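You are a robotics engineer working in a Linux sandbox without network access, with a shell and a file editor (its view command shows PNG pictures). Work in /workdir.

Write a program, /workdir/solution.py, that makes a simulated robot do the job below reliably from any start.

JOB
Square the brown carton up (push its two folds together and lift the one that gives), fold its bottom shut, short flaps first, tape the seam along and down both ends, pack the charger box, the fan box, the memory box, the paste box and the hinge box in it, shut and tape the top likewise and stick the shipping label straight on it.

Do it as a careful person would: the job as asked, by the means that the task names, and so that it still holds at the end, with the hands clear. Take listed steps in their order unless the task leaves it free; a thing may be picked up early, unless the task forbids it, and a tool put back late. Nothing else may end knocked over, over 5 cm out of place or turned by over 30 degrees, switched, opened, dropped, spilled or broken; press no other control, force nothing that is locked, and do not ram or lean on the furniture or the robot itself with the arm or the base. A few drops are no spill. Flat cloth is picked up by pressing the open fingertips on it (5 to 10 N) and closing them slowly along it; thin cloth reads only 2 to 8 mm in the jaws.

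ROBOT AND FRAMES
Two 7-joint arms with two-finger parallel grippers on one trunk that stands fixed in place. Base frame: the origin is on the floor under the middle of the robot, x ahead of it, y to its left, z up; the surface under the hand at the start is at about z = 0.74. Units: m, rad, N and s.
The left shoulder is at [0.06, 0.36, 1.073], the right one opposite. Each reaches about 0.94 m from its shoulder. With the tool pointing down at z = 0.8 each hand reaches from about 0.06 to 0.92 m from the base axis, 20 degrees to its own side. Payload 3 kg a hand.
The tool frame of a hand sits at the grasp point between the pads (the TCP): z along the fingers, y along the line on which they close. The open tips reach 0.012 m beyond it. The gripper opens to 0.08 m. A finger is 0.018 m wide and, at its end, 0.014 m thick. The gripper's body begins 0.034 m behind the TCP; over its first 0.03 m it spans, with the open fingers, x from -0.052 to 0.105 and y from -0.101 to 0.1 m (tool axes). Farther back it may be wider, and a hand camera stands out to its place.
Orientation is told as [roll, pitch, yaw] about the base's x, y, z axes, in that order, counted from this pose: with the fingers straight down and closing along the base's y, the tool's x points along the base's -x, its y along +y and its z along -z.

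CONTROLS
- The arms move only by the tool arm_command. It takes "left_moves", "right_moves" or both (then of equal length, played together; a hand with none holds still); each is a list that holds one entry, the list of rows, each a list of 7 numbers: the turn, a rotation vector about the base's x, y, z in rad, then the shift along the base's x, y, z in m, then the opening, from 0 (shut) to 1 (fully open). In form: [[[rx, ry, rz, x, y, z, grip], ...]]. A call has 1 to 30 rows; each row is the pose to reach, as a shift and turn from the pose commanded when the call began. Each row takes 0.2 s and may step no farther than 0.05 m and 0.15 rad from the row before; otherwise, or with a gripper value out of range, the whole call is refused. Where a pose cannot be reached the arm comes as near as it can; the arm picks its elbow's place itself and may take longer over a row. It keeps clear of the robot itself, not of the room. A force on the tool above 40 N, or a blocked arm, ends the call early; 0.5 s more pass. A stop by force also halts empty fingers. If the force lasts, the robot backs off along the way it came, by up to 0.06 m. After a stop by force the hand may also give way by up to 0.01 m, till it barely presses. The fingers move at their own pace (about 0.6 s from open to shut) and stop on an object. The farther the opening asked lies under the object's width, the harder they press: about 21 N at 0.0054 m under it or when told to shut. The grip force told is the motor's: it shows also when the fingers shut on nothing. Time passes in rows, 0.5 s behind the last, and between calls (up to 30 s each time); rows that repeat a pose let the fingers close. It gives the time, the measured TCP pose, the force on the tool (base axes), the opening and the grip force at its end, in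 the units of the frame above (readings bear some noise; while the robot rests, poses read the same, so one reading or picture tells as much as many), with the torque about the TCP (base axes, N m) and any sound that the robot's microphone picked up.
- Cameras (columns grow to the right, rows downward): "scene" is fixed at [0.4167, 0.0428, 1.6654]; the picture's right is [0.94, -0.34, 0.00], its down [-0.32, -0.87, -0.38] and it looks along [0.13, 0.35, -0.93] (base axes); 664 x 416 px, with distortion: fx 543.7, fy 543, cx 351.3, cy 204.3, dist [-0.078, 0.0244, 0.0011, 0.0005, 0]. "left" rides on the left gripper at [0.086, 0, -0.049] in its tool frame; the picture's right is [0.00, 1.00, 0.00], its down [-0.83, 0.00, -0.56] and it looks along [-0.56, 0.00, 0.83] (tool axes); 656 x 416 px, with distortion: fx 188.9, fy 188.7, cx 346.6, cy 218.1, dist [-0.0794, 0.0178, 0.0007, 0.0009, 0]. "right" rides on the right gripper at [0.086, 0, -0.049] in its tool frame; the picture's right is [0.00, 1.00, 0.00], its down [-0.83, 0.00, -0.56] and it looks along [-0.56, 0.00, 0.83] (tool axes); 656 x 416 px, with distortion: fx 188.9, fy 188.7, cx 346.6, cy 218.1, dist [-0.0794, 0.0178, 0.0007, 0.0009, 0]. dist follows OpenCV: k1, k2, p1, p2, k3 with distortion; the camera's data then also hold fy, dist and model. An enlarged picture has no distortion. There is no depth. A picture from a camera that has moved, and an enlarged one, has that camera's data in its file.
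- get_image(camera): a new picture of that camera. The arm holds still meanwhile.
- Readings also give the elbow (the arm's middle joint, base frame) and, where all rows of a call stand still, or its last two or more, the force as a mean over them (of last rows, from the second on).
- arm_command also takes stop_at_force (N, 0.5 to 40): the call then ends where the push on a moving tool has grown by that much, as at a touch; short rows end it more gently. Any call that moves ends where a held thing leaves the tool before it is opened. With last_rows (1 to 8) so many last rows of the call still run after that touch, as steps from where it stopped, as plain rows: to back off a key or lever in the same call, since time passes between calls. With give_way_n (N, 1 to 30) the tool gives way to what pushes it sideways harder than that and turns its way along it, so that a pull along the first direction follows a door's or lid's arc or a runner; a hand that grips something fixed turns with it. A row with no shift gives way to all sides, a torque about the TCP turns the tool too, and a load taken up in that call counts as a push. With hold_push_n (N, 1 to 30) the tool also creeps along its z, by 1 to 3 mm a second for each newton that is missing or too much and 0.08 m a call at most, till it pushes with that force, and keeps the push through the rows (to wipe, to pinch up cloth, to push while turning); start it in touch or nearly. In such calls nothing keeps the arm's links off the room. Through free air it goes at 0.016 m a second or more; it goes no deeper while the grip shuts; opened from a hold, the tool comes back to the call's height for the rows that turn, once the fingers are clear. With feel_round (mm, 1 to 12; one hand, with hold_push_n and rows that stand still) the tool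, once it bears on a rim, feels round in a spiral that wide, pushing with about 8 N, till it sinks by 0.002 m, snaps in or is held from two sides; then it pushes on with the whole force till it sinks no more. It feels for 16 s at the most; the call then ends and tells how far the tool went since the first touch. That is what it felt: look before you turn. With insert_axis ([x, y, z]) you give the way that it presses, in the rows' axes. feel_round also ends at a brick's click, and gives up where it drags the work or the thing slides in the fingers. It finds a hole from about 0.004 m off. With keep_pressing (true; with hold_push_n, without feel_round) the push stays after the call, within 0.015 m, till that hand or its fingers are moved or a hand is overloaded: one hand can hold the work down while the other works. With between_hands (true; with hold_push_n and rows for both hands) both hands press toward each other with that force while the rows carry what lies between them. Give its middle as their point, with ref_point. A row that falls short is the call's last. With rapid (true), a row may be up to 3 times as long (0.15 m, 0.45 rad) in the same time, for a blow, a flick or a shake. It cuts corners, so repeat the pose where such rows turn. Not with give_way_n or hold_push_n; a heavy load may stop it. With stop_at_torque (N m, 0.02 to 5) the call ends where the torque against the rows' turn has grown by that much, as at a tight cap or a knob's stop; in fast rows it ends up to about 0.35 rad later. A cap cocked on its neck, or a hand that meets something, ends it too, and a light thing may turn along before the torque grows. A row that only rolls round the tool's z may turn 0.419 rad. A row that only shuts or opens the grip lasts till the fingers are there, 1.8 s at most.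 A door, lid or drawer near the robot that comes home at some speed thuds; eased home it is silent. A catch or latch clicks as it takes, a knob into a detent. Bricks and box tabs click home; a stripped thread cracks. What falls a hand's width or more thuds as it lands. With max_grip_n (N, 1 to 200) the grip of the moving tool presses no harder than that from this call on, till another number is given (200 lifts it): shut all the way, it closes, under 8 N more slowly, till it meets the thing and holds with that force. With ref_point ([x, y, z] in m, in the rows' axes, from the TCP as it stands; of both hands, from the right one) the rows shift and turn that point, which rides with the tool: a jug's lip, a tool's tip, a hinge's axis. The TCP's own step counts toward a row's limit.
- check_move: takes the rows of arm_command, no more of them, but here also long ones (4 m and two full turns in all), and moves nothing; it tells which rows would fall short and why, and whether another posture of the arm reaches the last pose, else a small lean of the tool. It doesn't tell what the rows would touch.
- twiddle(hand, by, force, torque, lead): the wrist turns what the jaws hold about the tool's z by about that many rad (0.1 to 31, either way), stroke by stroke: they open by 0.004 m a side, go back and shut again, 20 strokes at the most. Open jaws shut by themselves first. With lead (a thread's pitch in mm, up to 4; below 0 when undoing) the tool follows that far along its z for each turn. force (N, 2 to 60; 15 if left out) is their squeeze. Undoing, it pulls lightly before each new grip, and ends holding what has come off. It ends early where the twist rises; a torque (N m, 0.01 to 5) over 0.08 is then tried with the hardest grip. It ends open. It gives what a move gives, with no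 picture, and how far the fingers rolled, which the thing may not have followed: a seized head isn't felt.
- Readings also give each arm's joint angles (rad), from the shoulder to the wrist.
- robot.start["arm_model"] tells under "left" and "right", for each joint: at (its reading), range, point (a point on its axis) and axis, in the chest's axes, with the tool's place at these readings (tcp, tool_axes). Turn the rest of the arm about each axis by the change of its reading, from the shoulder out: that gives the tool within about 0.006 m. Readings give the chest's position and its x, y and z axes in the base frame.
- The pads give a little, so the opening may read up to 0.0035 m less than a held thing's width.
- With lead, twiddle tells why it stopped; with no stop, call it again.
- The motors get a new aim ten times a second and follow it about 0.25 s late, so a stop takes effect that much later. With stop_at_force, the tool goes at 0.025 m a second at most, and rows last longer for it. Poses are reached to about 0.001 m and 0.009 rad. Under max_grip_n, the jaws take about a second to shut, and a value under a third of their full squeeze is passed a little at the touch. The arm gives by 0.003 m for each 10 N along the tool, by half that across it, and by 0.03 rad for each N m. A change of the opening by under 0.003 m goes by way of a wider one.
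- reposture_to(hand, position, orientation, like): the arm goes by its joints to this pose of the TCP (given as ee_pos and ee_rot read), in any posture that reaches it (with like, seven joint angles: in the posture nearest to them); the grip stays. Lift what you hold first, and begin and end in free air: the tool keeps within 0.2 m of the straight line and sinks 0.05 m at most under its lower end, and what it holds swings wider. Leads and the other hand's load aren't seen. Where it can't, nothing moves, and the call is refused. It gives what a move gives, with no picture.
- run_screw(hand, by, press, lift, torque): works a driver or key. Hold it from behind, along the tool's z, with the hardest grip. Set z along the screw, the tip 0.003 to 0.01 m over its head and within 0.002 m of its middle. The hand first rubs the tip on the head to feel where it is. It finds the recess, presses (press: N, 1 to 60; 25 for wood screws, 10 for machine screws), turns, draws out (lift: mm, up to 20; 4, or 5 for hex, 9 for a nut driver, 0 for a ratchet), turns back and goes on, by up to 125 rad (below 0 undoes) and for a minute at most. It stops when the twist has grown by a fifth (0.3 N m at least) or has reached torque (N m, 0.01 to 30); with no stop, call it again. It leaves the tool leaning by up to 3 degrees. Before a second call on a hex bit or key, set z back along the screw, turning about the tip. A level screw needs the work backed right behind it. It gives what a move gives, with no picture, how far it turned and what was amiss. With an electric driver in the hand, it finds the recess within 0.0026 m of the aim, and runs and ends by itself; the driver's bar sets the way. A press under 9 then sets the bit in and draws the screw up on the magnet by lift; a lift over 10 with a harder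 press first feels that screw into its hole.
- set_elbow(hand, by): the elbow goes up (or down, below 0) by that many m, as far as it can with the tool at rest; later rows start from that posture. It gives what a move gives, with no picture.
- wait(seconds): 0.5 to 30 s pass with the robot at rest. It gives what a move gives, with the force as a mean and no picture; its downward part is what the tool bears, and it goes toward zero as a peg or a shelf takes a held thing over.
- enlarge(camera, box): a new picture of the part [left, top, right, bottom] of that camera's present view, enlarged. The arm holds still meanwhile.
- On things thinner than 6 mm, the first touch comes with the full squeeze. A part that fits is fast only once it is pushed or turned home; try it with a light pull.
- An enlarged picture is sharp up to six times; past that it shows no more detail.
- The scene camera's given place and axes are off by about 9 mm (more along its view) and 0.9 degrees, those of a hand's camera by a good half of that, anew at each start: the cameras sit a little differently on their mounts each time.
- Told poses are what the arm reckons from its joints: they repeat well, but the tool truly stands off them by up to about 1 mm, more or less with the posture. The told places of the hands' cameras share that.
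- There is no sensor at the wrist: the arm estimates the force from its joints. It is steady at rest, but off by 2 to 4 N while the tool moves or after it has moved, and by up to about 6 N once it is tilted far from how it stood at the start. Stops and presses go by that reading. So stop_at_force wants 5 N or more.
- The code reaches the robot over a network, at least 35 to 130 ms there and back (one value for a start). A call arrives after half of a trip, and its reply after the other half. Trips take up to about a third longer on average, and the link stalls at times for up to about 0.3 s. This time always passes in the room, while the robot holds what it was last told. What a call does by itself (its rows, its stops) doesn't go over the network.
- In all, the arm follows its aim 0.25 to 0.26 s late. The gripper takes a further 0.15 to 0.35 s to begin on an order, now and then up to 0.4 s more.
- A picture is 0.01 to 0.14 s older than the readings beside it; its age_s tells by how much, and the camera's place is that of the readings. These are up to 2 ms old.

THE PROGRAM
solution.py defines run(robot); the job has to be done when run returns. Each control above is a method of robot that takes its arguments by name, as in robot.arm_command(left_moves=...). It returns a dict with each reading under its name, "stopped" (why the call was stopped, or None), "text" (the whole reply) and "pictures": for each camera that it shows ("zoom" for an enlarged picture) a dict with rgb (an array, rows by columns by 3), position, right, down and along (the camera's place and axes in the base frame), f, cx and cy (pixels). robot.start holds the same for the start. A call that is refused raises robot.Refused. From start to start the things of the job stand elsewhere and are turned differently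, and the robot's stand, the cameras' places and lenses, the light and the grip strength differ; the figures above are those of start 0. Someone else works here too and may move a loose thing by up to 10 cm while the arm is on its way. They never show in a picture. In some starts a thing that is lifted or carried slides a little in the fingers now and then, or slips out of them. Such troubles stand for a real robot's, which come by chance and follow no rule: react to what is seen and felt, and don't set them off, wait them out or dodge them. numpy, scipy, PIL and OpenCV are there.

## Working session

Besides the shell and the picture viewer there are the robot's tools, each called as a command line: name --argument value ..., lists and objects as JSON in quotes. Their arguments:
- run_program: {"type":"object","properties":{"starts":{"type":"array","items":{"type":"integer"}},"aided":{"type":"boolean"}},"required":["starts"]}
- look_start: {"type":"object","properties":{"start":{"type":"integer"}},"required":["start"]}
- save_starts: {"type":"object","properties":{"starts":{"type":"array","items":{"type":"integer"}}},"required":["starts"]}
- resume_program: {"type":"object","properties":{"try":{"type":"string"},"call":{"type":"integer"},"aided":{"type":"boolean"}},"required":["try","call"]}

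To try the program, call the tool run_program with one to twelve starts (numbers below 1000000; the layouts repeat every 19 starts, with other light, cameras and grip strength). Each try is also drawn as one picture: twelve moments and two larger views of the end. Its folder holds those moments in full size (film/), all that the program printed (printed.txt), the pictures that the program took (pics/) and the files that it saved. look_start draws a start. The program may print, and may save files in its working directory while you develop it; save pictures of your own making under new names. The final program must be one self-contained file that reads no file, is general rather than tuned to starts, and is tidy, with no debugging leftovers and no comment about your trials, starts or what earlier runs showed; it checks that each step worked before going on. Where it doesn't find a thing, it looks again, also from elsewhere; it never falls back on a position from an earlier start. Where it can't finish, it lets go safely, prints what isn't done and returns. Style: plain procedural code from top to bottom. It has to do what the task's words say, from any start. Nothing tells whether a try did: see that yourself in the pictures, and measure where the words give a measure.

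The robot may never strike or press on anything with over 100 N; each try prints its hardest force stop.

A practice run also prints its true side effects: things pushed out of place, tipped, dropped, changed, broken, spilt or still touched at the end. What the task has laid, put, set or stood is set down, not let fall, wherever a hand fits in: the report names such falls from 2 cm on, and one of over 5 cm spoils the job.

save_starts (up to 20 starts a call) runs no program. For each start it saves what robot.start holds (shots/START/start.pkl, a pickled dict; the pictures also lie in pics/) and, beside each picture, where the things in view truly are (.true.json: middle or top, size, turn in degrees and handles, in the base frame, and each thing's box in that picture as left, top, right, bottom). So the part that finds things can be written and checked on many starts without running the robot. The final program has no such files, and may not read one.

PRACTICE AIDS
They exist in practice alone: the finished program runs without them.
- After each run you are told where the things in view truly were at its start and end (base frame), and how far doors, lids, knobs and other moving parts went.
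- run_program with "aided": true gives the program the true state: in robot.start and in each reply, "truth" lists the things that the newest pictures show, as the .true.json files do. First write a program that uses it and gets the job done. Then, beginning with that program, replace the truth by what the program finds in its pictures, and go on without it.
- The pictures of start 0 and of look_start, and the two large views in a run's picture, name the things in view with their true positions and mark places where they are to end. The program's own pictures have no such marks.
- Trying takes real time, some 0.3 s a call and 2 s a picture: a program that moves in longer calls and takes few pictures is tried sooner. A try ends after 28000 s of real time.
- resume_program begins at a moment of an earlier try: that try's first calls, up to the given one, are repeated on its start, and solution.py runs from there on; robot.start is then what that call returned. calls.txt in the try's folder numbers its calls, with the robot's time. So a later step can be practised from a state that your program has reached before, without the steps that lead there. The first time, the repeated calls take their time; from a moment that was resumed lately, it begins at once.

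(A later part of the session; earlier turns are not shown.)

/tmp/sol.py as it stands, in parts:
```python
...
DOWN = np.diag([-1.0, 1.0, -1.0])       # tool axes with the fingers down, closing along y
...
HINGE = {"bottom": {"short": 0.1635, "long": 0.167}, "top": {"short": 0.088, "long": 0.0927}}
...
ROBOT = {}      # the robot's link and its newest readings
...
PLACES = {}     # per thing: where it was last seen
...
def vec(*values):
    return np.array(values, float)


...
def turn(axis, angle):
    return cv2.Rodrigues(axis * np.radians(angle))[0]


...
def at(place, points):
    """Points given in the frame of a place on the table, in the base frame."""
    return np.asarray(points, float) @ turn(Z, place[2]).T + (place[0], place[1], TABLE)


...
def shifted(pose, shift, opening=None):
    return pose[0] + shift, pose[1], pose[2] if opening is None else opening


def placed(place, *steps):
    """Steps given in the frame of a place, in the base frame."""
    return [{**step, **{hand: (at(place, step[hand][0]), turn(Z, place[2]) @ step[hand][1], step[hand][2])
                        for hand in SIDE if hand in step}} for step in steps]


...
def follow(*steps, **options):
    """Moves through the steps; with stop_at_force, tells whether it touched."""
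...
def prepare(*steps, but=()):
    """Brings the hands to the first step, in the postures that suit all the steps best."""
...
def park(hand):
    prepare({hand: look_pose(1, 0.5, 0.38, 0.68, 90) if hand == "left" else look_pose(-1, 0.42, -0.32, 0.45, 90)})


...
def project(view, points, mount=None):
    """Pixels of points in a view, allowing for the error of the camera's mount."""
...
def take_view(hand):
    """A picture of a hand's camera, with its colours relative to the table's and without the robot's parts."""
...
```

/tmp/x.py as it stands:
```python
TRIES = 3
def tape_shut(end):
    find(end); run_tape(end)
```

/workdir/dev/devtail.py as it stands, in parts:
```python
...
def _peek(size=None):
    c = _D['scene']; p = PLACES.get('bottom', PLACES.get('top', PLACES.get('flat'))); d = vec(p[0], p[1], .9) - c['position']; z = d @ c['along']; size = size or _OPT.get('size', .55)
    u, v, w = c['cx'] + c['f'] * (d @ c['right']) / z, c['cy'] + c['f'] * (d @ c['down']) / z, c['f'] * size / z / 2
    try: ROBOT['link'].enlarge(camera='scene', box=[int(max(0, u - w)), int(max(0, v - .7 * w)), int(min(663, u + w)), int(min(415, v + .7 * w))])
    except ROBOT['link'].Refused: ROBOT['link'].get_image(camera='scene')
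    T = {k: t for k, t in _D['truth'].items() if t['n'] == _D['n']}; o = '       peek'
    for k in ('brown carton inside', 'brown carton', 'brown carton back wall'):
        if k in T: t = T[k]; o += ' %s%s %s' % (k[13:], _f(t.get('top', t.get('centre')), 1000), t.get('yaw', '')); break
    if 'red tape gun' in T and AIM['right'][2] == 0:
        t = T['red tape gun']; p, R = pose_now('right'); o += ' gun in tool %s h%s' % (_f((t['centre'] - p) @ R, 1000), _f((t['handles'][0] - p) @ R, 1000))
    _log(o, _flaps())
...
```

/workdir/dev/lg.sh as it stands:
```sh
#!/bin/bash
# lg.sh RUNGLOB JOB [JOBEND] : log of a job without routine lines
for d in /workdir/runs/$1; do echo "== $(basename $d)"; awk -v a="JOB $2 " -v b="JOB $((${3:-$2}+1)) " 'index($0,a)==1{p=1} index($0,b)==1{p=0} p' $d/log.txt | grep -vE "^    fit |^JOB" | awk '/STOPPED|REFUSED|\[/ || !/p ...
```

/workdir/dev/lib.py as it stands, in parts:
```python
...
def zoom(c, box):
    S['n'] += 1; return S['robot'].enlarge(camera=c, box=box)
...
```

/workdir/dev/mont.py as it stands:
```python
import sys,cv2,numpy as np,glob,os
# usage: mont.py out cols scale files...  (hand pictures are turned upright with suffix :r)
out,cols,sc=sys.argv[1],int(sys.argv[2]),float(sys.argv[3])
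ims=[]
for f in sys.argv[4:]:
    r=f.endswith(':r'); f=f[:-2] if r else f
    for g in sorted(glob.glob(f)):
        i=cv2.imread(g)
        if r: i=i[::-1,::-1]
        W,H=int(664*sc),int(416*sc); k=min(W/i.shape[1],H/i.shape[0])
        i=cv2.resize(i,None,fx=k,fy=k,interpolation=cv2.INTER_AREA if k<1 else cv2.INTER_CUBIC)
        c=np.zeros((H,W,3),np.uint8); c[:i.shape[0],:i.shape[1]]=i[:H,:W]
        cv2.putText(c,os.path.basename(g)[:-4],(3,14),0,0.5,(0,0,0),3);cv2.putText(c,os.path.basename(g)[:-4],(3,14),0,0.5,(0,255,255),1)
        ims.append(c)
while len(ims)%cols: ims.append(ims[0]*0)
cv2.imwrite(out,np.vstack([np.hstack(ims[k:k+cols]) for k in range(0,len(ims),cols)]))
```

```bash
cd /workdir; W=170 N=25 dev/lg.sh '037_start11' 3 | sed -e 's/ b[tw]f*=.*//'; for s in 3 2; do for j in 3 11; do W=190 N=45 dev/lg.sh "037_start$s" $j | sed -e 's/ b[btw]f*=.*//' | grep -v "take_gun\|put_gun\| rp " | sed -e 's/peek //;s/gun in tool//'; done; done
```

```text
== 037_start11
    locate True bottom (0.5183,0.1607,13.0,0.2,70.5,84.2,53.9,52.9) ERR(0,1) 0.0 bbf=53
    locate True gun (0.6029,-0.1105,10.3) ERR(1,1) 0.3  
#82 t222 rp tape_shut:6 r q(0.7,0.1,-0.3,1.8,0.1,1.4,0.2) dq0.05
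#83 t224 rp tape_shut:6 l q(0.2,-0.3,0.1,2.4,0.1,1.0,-2.6) dq0.01
#85 t227 mv take_gun:2 |r e(-1,0,0) F(-1,0,2) o48.0
    locate True gun (0.6038,-0.1103,10.1) ERR(2,1) 0.1  
#87 t229 mv take_gun:5 |r F(1,1,2) o48.0
#88 t231 mv take_gun:6 |r F(0,2,3) o48.0
#89 t232 mv take_gun:7 |r F(0,2,3) o21.8
#90 t237 mv take_gun:10 |r e(0,0,-1) F(1,0,2) o0.0 STOPPED stopped in row 15 (right hand): the held thing left the tool; the commanded pose is now the measured one [heard
TROUBLE follow<follow<take_gun<tape_shut stopped in row 15 (right hand): the held thing left the tool; the commanded pose is now the measured one
#94 t238 mv let_go:7 |l F(0,1,0) o79.9 STOPPED stopped in row 1 (right hand): the held thing left the tool; the commanded pose is now the measured one
#95 t240 mv let_go:7 |r e(0,0,1) F(1,1,1) o79.7
#96 t242 mv let_go:8 |r e(-1,0,1) F(1,2,0) o79.7
RETURNED job 3
== 037_start3
    locate True bottom (0.5237,0.1167,14.0,0.8,68.2,84.2,54.4,54.2) ERR(-1,1) -0.0
    locate True gun (0.6016,-0.1594,10.3) ERR(0,2) 0.3 (old)  
    locate True gun (0.6034,-0.1602,10.0) ERR(1,1) 0.0  
#91 t240 mv run_tape:4 |l e(1,-2,5) F(-1,-1,15) o43.5 |r e(-1,-1,1) F(0,2,-3) o21.8 T(-0.2,0.0,0.1) g39
       inside(525,115,901) -166.0  (-38,17,16) h(51,0,-15)
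#93 t241 mv run_tape:4 |l e(1,-2,5) F(-1,-1,14) o43.5 |r e(-1,0,0) F(2,1,-3) o21.8 T(-0.1,-0.1,0.3) g39
       inside(525,115,901) -166.0  (-38,18,17) h(51,0,-15)
#95 t243 mv feel:4 |r e(1,0,1) F(7,3,-1) o21.8 T(0.0,-0.6,0.2) g39
       inside(525,115,901) -166.0  (-38,18,16) h(50,0,-15)
#97 t247 mv run_tape:7 |r e(0,0,-1) F(1,1,-2) o21.8 [heard: rip] T(-0.1,0.1,0.1) g39
       inside(525,115,901) -166.0  (-38,18,16) h(51,0,-15)
#99 t249 mv feel:4 |r e(0,0,5) F(2,1,6) o21.8 [heard: rip] T(-0.3,0.2,0.3) g39
       inside(525,115,901) -166.0  (-38,18,16) h(50,0,-14)
#101 t250 mv run_tape:11 |r e(0,0,4) F(3,1,8) o21.8 [heard: rip] T(-0.1,0.2,0.2) g39
       inside(525,115,901) -166.0  (-38,18,16) h(50,0,-14)
#103 t257 mv run_tape:13 |l F(0,1,0) o43.9 |r e(0,0,3) F(3,0,8) o21.8 [heard: rip, rip, rip] T(-0.1,-0.6,0.1) g39
       (506,192,861) -166.0  (-38,17,16) h(51,0,-14)
#105 t264 mv run_tape:13 |l F(1,-2,2) o59.8 |r e(0,0,3) F(2,1,7) o21.8 [heard: rip, rip] T(-0.1,-0.9,0.1) g39
       (506,192,861) -166.0  (-38,17,16) h(51,-1,-15)
#107 t267 mv run_tape:13 |l e(0,-1,5) F(-2,-2,12) o59.8 |r F(1,1,-2) o21.8 T(-0.3,0.2,0.3) g40
       (507,191,862) -166.0  (-38,17,16) h(50,0,-15)
#109 t268 mv feel:4 |r e(-1,0,0) F(-2,-1,-1) o21.8 [heard: rip] T(-0.5,0.7,-0.0) g39
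       (508,191,862) -166.0  (-37,17,16) h(51,0,-15)
#111 t272 mv run_tape:17 |r e(-1,0,0) F(-2,-1,-1) o22.1 [heard: rip] T(-0.7,0.8,0.1) g39
       (508,191,861) -166.0  (-38,17,16) h(51,1,-15)
#113 t274 mv run_tape:20 |r e(-3,0,0) F(-8,-3,3) o22.1 T(-0.8,0.7,0.0) g39
       inside(529,117,901) -166.0  (-38,17,16) h(50,0,-15)
#115 t275 mv run_tape:20 |r e(-4,0,1) F(-10,-4,5) o22.1 T(-0.6,0.8,-0.1) g39
       inside(534,119,901) -166.0  (-39,17,16) h(50,0,-14)
#117 t276 mv run_tape:20 |r e(-5,0,2) F(-14,-5,8) o22.1 T(-0.3,0.7,-0.0) g39
       inside(540,120,901) -165.0  (-39,17,16) h(50,0,-15)
    locate True bottom (0.5372,0.1198,15.2,1.1,80.1,81.7,80.6,81.4) ERR(-1,0) 0.2
    shows bottom 0.10 
== 037_start3
    locate True top (0.5444,0.0831,11.6,-0.3,78.5,80.6,54.4,53.5) ERR(0,1) -0.4 (old)
    locate True gun (0.6022,-0.1570,10.5) ERR(-1,2) 0.5  
    locate True gun (0.6040,-0.1575,10.3) ERR(1,1) 0.3  
#332 t692 mv run_tape:4 |l e(0,-1,5) F(-1,0,14) o43.5 |r e(0,0,1) F(2,2,0) o21.8 T(-0.4,-0.1,0.2) g40
       (529,157,787) 12.0  (-38,17,16) h(51,0,-14)
#334 t693 mv run_tape:4 |l e(0,-1,5) F(-1,0,14) o43.5 |r e(0,0,1) F(2,-1,-1) o21.8 T(-0.2,-0.0,0.1) g40
       (529,157,787) 12.0  (-38,17,16) h(51,0,-15)
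#336 t695 mv feel:4 |r e(2,-1,1) F(5,2,-2) o21.8 [heard: rip] T(0.2,-0.6,-0.1) g39
       (529,157,787) 12.0  (-37,17,16) h(51,0,-15)
#338 t699 mv run_tape:7 |r e(0,0,-1) F(2,2,-1) o21.8 [heard: snap, rip] T(-0.3,-0.0,-0.1) g40
       (529,157,787) 12.0  (-37,17,17) h(51,0,-15)
#340 t701 mv feel:4 |r e(0,0,5) F(1,0,8) o21.8 [heard: rip] T(-0.2,0.1,-0.1) g39
       (529,157,787) 12.0  (-38,18,16) h(51,0,-14)
#342 t702 mv run_tape:11 |r e(0,0,5) F(3,0,7) o21.8 [heard: rip] T(-0.0,0.1,0.1) g38
       (529,157,787) 12.0  (-37,17,16) h(51,0,-14)
#344 t709 mv run_tape:13 |l F(0,-3,1) o43.9 |r e(1,0,4) F(2,0,8) o21.8 [heard: rip, rip, rip] T(-0.1,-0.7,0.2) g39
       (529,157,787) 12.0  (-37,16,15) h(51,-1,-14)
#346 t716 mv run_tape:13 |l e(0,-1,0) F(-1,-1,2) o59.8 |r e(1,0,3) F(3,0,6) o21.8 [heard: rip, rip] T(-0.1,-0.8,0.1) g39
       (529,157,787) 12.0  (-37,17,16) h(51,0,-14)
#348 t719 mv run_tape:13 |l e(0,-1,5) F(-5,0,11) o60.2 |r e(-1,0,0) F(3,1,-1) o21.8 T(-0.2,0.2,0.1) g39
       (529,157,787) 12.0  (-38,17,16) h(51,0,-15)
#350 t720 mv feel:4 |r e(-2,0,-1) F(-1,-1,-1) o21.8 T(-0.6,0.7,-0.1) g39
       (529,157,787) 12.0  (-37,17,16) h(51,0,-15)
#352 t724 mv run_tape:17 |r e(-2,0,-1) F(-2,0,-2) o21.8 [heard: rip, rip, snap, rip] T(-0.4,0.7,0.1) g39
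       (531,157,787) 12.0  (-38,17,17) h(51,0,-15)
#354 t725 mv run_tape:20 |r e(-3,-1,0) F(-9,-3,2) o21.8 T(-0.3,0.7,0.1) g40
       (532,158,787) 12.0  (-37,17,17) h(51,1,-15)
#356 t726 mv run_tape:20 |r e(-4,0,1) F(-9,-1,6) o22.1 T(-0.6,0.6,0.3) g39
       (538,159,787) 12.0  (-37,17,16) h(51,0,-14)
#358 t728 mv run_tape:20 |r e(-5,0,2) F(-14,-3,9) o22.1 T(-0.6,0.6,-0.1) g38
       (543,160,787) 12.0  (-37,17,16) h(51,0,-15)
    locate True top (0.5588,0.0859,12.0,-0.5,78.5,79.3,75.8,77.1) ERR(15,4) 0.0 (old)
    shows top 0.22 
== 037_start2
    locate True bottom (0.4835,0.0995,13.7,0.7,79.6,87.2,53.2,56.6) ERR(3,-3) -0.3
    locate True gun (0.5552,-0.1613,10.5) ERR(3,0) 0.5  
    locate True gun (0.5511,-0.1622,10.1) ERR(-1,-1) 0.1  
#91 t240 mv run_tape:4 |l e(1,-2,5) F(-2,0,16) o42.8 |r F(1,0,-6) o21.8 T(-0.0,0.0,0.2) g25
       inside(481,101,901) -166.0  (-33,17,15) h(55,0,-16)
#93 t241 mv run_tape:4 |l e(1,-2,5) F(0,-1,16) o43.0 |r e(0,0,1) F(2,1,-5) o21.8 T(-0.1,-0.0,0.4) g25
       inside(481,100,901) -166.0  (-34,17,15) h(55,0,-16)
#95 t243 mv feel:4 |r e(1,0,0) F(4,4,-5) o22.1 T(0.0,-0.5,0.2) g25
       inside(481,100,901) -166.0  (-34,17,14) h(54,0,-16)
#97 t244 mv feel:4 |r e(2,0,0) F(6,3,-5) o22.1 T(0.0,-0.8,0.3) g25
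       inside(481,100,901) -166.0  (-34,18,15) h(54,0,-16)
#99 t248 mv run_tape:7 |r F(1,0,-4) o22.1 [heard: rip] T(-0.1,0.0,0.1) g25
       inside(481,101,901) -166.0  (-34,17,15) h(54,0,-16)
#101 t249 mv feel:4 |r e(0,0,1) F(1,1,0) o22.1 T(-0.2,-0.0,0.3) g25
       inside(481,101,901) -166.0  (-34,17,15) h(54,0,-16)
#103 t250 mv feel:4 |r e(0,0,4) F(2,1,6) o22.1 [heard: rip] T(-0.2,0.2,0.2) g25
       inside(481,101,901) -166.0  (-35,18,15) h(53,0,-16)
#105 t252 mv run_tape:11 |r e(0,0,4) F(1,2,7) o22.1 [heard: rip] T(-0.1,0.1,0.1) g25
       inside(481,101,901) -166.0  (-34,17,15) h(54,0,-16)
#107 t258 mv run_tape:13 |l F(1,-1,0) o44.1 |r e(1,0,3) F(3,2,5) o22.1 [heard: rip, rip, rip] T(-0.0,-0.7,0.5) g25
       inside(481,101,901) -166.0  (-34,18,15) h(53,0,-16)
#109 t265 mv run_tape:13 |l F(0,-2,0) o60.1 |r e(0,0,2) F(0,1,2) o22.3 [heard: rip, rip] T(0.1,-0.8,0.1) g25
       inside(481,101,901) -166.0  (-35,18,15) h(54,-1,-16)
#111 t268 mv run_tape:13 |l e(1,-1,5) F(-3,-2,12) o60.1 |r F(4,0,-8) o21.8 T(0.2,0.2,0.4) g25
       inside(481,101,901) -166.0  (-34,17,15) h(54,0,-16)
#113 t270 mv feel:4 |r e(-1,0,0) F(-2,0,-7) o22.1 [heard: rip] T(-0.1,0.6,0.3) g25
       inside(482,101,902) -166.0  (-34,17,15) h(54,0,-16)
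#115 t274 mv run_tape:17 |r e(0,0,-1) F(-2,1,-6) o22.5 [heard: rip] T(-0.1,0.4,0.1) g25
       inside(482,101,901) -166.0  (-36,16,15) h(53,3,-16)
#117 t275 mv run_tape:20 |r e(-3,0,1) F(-10,-4,2) o22.7 T(-0.4,0.7,0.1) g24
       inside(484,102,901) -166.0  (-36,16,15) h(54,2,-16)
#119 t276 mv run_tape:20 |r e(-5,0,2) F(-14,-5,4) o22.7 T(-0.2,0.7,0.3) g25
       inside(488,103,901) -166.0  (-36,16,14) h(54,3,-15)
#121 t278 mv run_tape:20 |r e(-5,0,4) F(-16,-3,8) o23.1 T(-0.3,0.7,0.0) g25
       inside(492,104,901) -166.0  (-36,15,14) h(54,4,-15)
== 037_start2
    locate True top (0.5344,0.1027,11.7,80.9,114.8,55.3,55.6) ERR(3,-1) -0.3
    locate True gun (0.5582,-0.1727,2.6) ERR(3,-1) 0.6  
    locate True gun (0.5543,-0.1733,2.2) ERR(-1,-1) 0.2  
#351 t711 mv run_tape:4 |l e(0,0,3) F(1,2,10) o42.8 |r F(2,2,-6) o21.8 T(0.0,0.2,0.3) g25
       (516,180,787) 12.0  (-34,18,16) h(55,0,-15)
#353 t714 mv feel:4 |r e(1,0,1) F(4,2,-6) o22.1 T(0.2,-0.6,0.3) g25
       (516,180,787) 12.0  (-34,18,16) h(54,0,-15)
#355 t714 mv feel:4 |r e(2,0,1) F(5,2,-6) o22.1 T(0.1,-0.7,0.3) g26
       (516,180,787) 12.0  (-34,18,16) h(54,0,-16)
#357 t718 mv run_tape:7 |r e(0,1,-1) F(1,3,-6) o22.1 [heard: rip, snap, rip] T(-0.1,0.0,0.2) g25
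       (516,180,787) 12.0  (-34,17,14) h(54,-1,-16)
#359 t720 mv feel:4 |r F(1,2,-6) o22.1 T(-0.0,0.1,0.2) g25
       (516,180,787) 12.0  (-34,17,16) h(54,0,-16)
#361 t720 mv feel:4 |r e(0,0,3) F(2,1,2) o22.1 [heard: rip] T(-0.1,0.1,0.3) g25
       (516,180,787) 12.0  (-34,17,16) h(54,0,-15)
#363 t722 mv run_tape:11 |r e(1,0,5) F(1,2,5) o22.1 [heard: rip] T(-0.0,0.1,0.2) g25
       (516,180,787) 12.0  (-34,18,15) h(54,0,-15)
#365 t729 mv run_tape:13 |l F(0,0,0) o43.7 |r e(1,1,3) F(1,2,2) o22.1 [heard: rip, rip, rip] T(0.2,-0.7,0.1) g24
       (516,180,787) 12.0  (-34,18,15) h(54,0,-15)
#367 t736 mv run_tape:13 |l F(0,0,0) o59.6 |r e(0,0,2) F(2,1,0) o22.1 [heard: rip, rip] T(0.3,-0.8,0.4) g25
       (516,180,787) 12.0  (-34,18,15) h(54,0,-16)
#369 t739 mv run_tape:13 |l e(0,0,4) F(-4,2,10) o59.6 |r F(2,1,-6) o21.8 T(0.1,0.1,0.2) g25
       (516,180,787) 12.0  (-34,17,16) h(54,0,-15)
#371 t740 mv feel:4 |r e(-2,-1,0) F(-4,-1,-6) o22.1 [heard: rip] T(-0.2,0.6,0.1) g25
       (517,180,787) 12.0  (-35,17,16) h(54,0,-15)
#373 t744 mv run_tape:17 |r e(-1,0,0) F(-1,0,-7) o22.5 [heard: rip, snap, rip] T(-0.1,0.4,0.2) g25
       (517,180,787) 12.0  (-36,16,16) h(53,2,-15)
#375 t745 mv run_tape:20 |r e(-3,0,1) F(-10,-2,-2) o22.5 T(-0.1,0.7,0.1) g26
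       (519,180,787) 12.0  (-35,16,16) h(53,2,-15)
#377 t746 mv run_tape:20 |r e(-4,1,1) F(-9,-1,-2) o22.5 T(0.0,0.6,0.3) g25
       (525,182,787) 11.0  (-35,17,15) h(54,3,-15)
#379 t747 mv run_tape:20 |r e(-3,0,3) F(-10,-3,2) o22.7 T(-0.1,0.7,0.4) g24
       (532,183,787) 11.0  (-35,16,16) h(54,3,-15)
```

View /workdir/runs/037_start3/film.png

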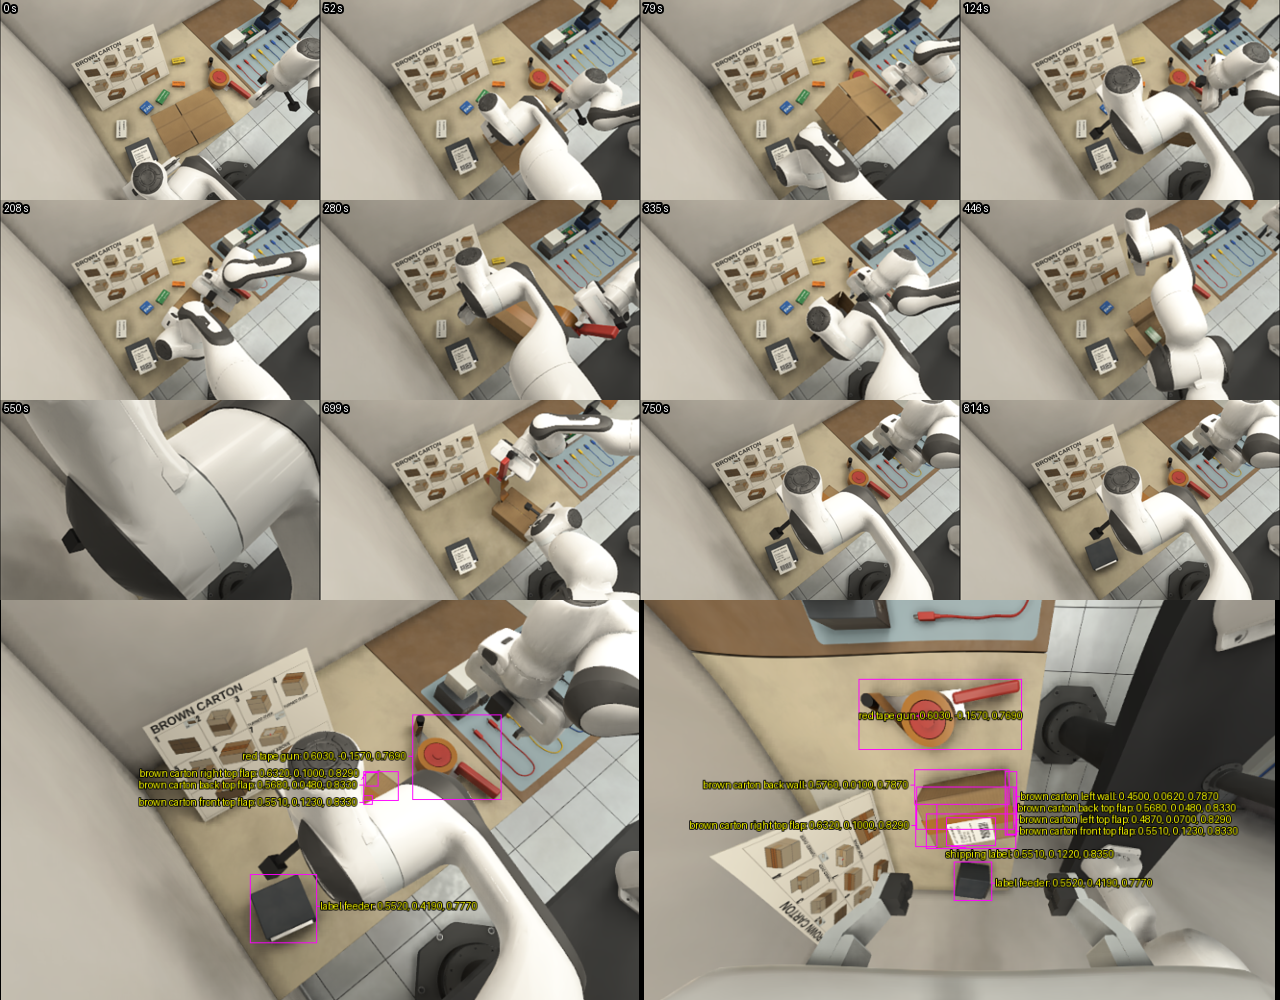

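```bash
cd /workdir && grep -h "put_gun_back" runs/037_start[23]/log.txt | cut -c1-200; ls runs/037_start3/pics | grep png | tr '\n' ' ' | sed 's/.png//g;s/_left/l/g;s/_right/r/g;s/_scene/s/g;s/_zoom/z/g'; echo; grep "^JOB" runs/037_start3/log.txt | cut -c1-60 | tr '\n' ';'; cat dev/rv.py
```

```text
#123 t281 mv put_gun_back:4 |l e(-0,0,0) F(-1,-1,0) o60.1 |r e(0,0,-0) F(1,2,-4) o22.5 [heard: snap]
#124 t286 mv put_gun_back:7 |r e(0,-0,-1) F(0,-1,-4) o22.1
#125 t289 mv put_gun_back:9 |r e(0,-0,1) F(1,-0,-2) o22.1
#126 t290 mv put_gun_back:10 |r e(0,0,-0) F(1,0,0) o48.1
#127 t292 mv put_gun_back:11 |r e(-1,1,0) F(2,1,-1) o48.1
#381 t751 mv put_gun_back:4 |l e(-1,0,-0) F(1,-2,-0) o59.6 |r e(-0,0,0) F(2,2,-8) o22.5 [heard: snap]
#382 t756 mv put_gun_back:7 |r e(-0,1,0) F(-0,0,-5) o22.1
#383 t758 mv put_gun_back:9 |r e(0,0,1) F(1,-1,-2) o21.8
#384 t760 mv put_gun_back:10 |r e(1,0,0) F(0,-1,0) o47.9
#385 t762 mv put_gun_back:11 |r e(-0,0,1) F(0,1,0) o47.9
#119 t280 mv put_gun_back:4 |l e(-0,0,-0) F(1,-1,-0) o59.8 |r e(-0,-0,-0) F(0,-0,-0) o22.1 [heard: snap]
#120 t285 mv put_gun_back:7 |r e(-0,0,-0) F(-1,1,-2) o21.8
#121 t287 mv put_gun_back:9 |r e(-0,0,1) F(0,-1,3) o21.8
#122 t289 mv put_gun_back:10 |r e(0,0,0) F(-0,-1,1) o47.9
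#123 t291 mv put_gun_back:11 |r e(-1,-0,0) F(-3,-0,1) o47.9
#360 t732 mv put_gun_back:4 |l e(-0,0,-0) F(-1,-2,0) o59.8 |r e(0,0,-0) F(2,-1,-2) o21.8 [heard: snap]
#361 t737 mv put_gun_back:7 |r e(-0,-0,-0) F(-1,-1,-4) o21.8
#362 t739 mv put_gun_back:9 |r e(0,-1,2) F(-2,-2,-0) o21.8 STOPPED stopped in row 9 (right hand): the force on the tool changed by as much as was asked; the commanded pose now lies on the row's line, 
#363 t741 mv put_gun_back:10 |r e(0,0,0) F(-1,-1,1) o47.9
#364 t743 mv put_gun_back:11 |r e(-0,0,0) F(-2,0,2) o47.9
000l 000r 000s 004l 005r 010l 011r 016l 017r 022l 023r 024s 029l 030r 037l 038r 055s 060l 061r 073l 074r 086l 087r 096s 100l 101r 107r 114z 116z 118z 121z 123z 125z 127z 130z 132z 134z 136z 138z 140z 142z 153l 154r 155s 158l 159r 170l 171r 182l 183r 195l 196r 203s 207l 208r 214l 226s 230l 231r 237l 249s 253l 254r 260l 272s 276l 277r 283l 295s 299l 300r 306r 318s 322l 323r 334l 335r 346l 347r 354s 358l 359r 364r 370z 372z 374z 377z 379z 381z 383z 385z 387z 389z 391z 393z 395z 397z 407l 408r 409s 411l 412r 416l 417r 425r 438l 439r 440s 
JOB 0 survey () at call 0;JOB 1 square_up () at call 21;JOB 2 fold_shut ('bottom',) at call 43;JOB 3 tape_shut ('bottom',) at call 76;JOB 4 open_for_packing () at call 129;JOB 5 pack ('memory',) at call 173;JOB 6 pack ('paste',) at call 195;JOB 7 pack ('charger',) at call 217;JOB 8 pack ('fan',) at call 239;JOB 9 pack ('hinge',) at call 261;JOB 10 fold_shut ('top',) at call 283;JOB 11 tape_shut ('top',) at call 317;JOB 12 stick_label () at call 370;"""offline replay of a run's views"""
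import os; os.environ['OMP_NUM_THREADS']='1'; os.environ['OPENBLAS_NUM_THREADS']='1'
import sys,glob,pickle,copy,types,numpy as np,cv2
np.set_printoptions(precision=3,suppress=True,linewidth=220)
def load():
    src=''.join(open(f).read() for f in sorted(glob.glob('/workdir/dev/sol/*.py'))); M=types.ModuleType('sol'); open('/tmp/sol.py','w').write(src); exec(compile(src,'/tmp/sol.py','exec'),M.__dict__); cv2.setNumThreads(1); return M
class Run:
    def __init__(s,pat,M=None):
        s.d=glob.glob('/workdir/runs/'+pat)[0]; s.D=pickle.load(open(s.d+'/dev.pkl','rb')); s.M=M or load(); s.V={v['n']:v for v in s.D['views']}
        files=sorted(f for f in glob.glob(s.d+'/pics/*.png') if not os.path.basename(f).startswith('000'))[-len(s.V):]
        for v,f in zip(s.D['views'],files): v['file']=f; assert v['camera'] in f or 'zoom' in f,(f,v['camera'])
        for h in s.M.SIDE: s.M.model_arm(h,s.D['start'])
    def state(s,n):
        M=s.M; v=s.V[n]
        for k,x in (('PLACES','places'),('CAMERAS','cameras'),('ROBOT','robot')): getattr(M,k).clear(); getattr(M,k).update(copy.deepcopy(v[x]))
        for h in M.SIDE: M.AIM[h]=(*M.pose_now(h),M.ROBOT[h+'_opening']/.08)
    def view(s,n):
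        M=s.M; v=s.V[n]; s.state(n); p=dict(v['pic'],rgb=cv2.imread(v['file'])[:,:,::-1],n=n)
        M.ROBOT['link']=types.SimpleNamespace(get_image=lambda camera:{'pictures':{camera:p}}); return M.take_view(v['camera'])
    def truth(s,*ns):
        return {t['name']:t for n in ns for t in (s.V[n]['truth'] or [])}
    def carton(s,ns,near):
        """true place of the standing carton (x,y,yaw,skew) from wall centres/inside"""
        T=s.truth(*ns); M=s.M; t=T.get('brown carton inside'); w=[T[k] for k in T if k.endswith(' wall') and 'carton' in k]
        if not t or not w: return None
        lw=w[0]['now'] if 'back' not in w[0]['name'] else 180-w[0]['now']; yaw=near+M.wrap(t['yaw']-near,180); up=t['top'][2]>.87
        skew=(90-lw)*(1 if up else -1); front=M.turn(M.Z,t['yaw'])@M.vec(0,-1,0); sgn=np.sign(front@M.turn(M.Z,yaw)[:,1])
        return M.vec(*M.moved(M.vec(*t['top'][:2],yaw),(-sgn*.075*M.sin(skew),sgn*.075*(1-M.cos(skew)),0)),skew)
def draw(M,v,things,k=2,like=None,crop=None):
    im=np.clip(v['rgb'],0,255).astype(np.uint8)[:,:,::-1]
    if like: im=np.dstack([(127+120*M.likeness(v,like)).astype(np.uint8)]*3)
    im=cv2.resize(im,None,fx=k,fy=k,interpolation=cv2.INTER_CUBIC); im[cv2.resize(v['free'],None,fx=k,fy=k)<.5,1]//=2; pts=[]
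    for i,(n,p) in enumerate(things):
        for part in (M.shape(n,p) if isinstance(n,str) else p):
            h=cv2.convexHull(M.project(v,part).astype(np.float32),returnPoints=False)[:,0]; P=np.vstack([np.linspace(part[a],part[b],6) for a,b in zip(h,np.roll(h,-1))]); q=(M.project(v,P)+.5)*k-.5; pts.append(q)
            cv2.polylines(im,[np.round(q*16).astype(np.int32)],True,((255,255,0),(0,0,255),(0,255,0))[i%3],1,cv2.LINE_AA,4)
    if crop:
        c=(np.vstack(pts).min(0)+np.vstack(pts).max(0))/2; im=cv2.getRectSubPix(im,crop,tuple(np.round(c)+.5))
    return im
```

```bash
cd /workdir && P=runs/037_start3/pics; python3 dev/mont.py v/a.png 3 .75 $P/127_zoom.png $P/142_zoom.png $P/155_scene.png $P/182_left.png $P/196_right.png $P/383_zoom.png $P/416_left.png $P/438_left.png $P/440_scene.png
```

```text
(no output)
```

View /workdir/v/a.png

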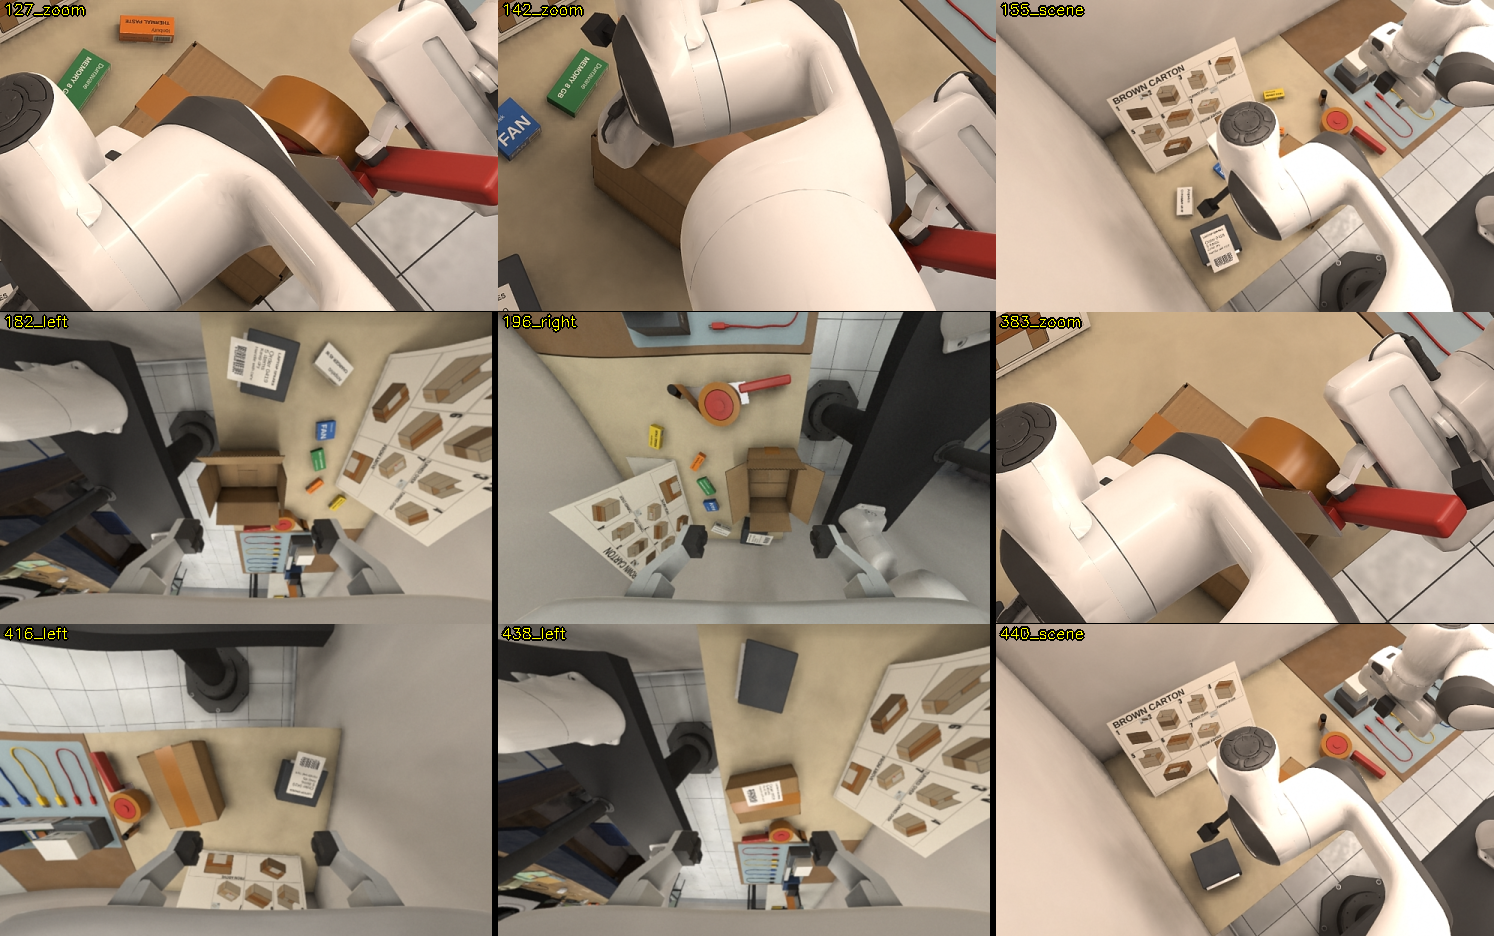

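```bash
cd /workdir && cat > dev/x_look.py <<'EOF'

def inspect_ends(end):
    place = PLACES[end]; top = HINGE[end]['long']
    for side in (1, -1):
        hand = 'right'
        park('left')
        tool = turn(Z, 90 + 45 * side) @ DOWN
        cam = vec(side * .23, -.09, top + .075)
        pose = placed(place, {hand: (cam - tool @ vec(.086, 0, -.049), tool, 1.0)})[0]
        prepare({hand: shifted(pose[hand], .15 * Z)}, pose); follow(pose)
        v = take_view(hand); u = project(v, at(place, (side * .11, 0, top - .03)))
        ROBOT['link'].enlarge(camera=hand, box=[int(u[0] - 80), int(u[1] - 50), int(u[0] + 80), int(u[1] + 50)])
        follow({hand: shifted(pose[hand], .15 * Z)})
EOF
cat dev/x_look.py > /tmp/x.py; cat >> /tmp/x.py <<'EOF'
def stick_label(): inspect_ends('top')
EOF
python3 dev/build.py resume='037_start3:12' extra=/tmp/x.py; python3 - <<'EOF'
import cv2,numpy as np
P='/workdir/runs/037_start3/pics/';Q='/workdir/runs/037_start2/pics/'
import glob
print([f[-12:-9] for f in sorted(glob.glob(Q+'*zoom.png'))])
def c(f,x,y,w=100,k=4): return cv2.resize(cv2.getRectSubPix(cv2.imread(f),(w,w),(x,y)),(400,400),interpolation=cv2.INTER_CUBIC)
cv2.imwrite('/workdir/v/b.png',np.hstack([c(P+'127_zoom.png',215,125,140),c(P+'383_zoom.png',205,150,140),c(P+'416_left.png',240,215,140)]))
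EOF
Z=($(ls runs/037_start2/pics/*zoom.png)); python3 dev/mont.py v/a.png 3 .7 ${Z[3]} ${Z[4]} ${Z[7]} ${Z[9]} ${Z[12]} ${Z[15]} ${Z[19]} ${Z[24]} ${Z[27]}
```

```text
resume /workdir/runs/037_start3 call 370 t 749.3 ['369 749.4 s get_image', '370 749.9 s get_image', '371 750.8 s arm_command']
1569 lines
['114', '116', '118', '120', '123', '125', '127', '129', '131', '134', '136', '138', '140', '142', '144', '146', '390', '392', '394', '397', '399', '401', '403', '405', '407', '409', '411', '413', '415', '417', '419']
```

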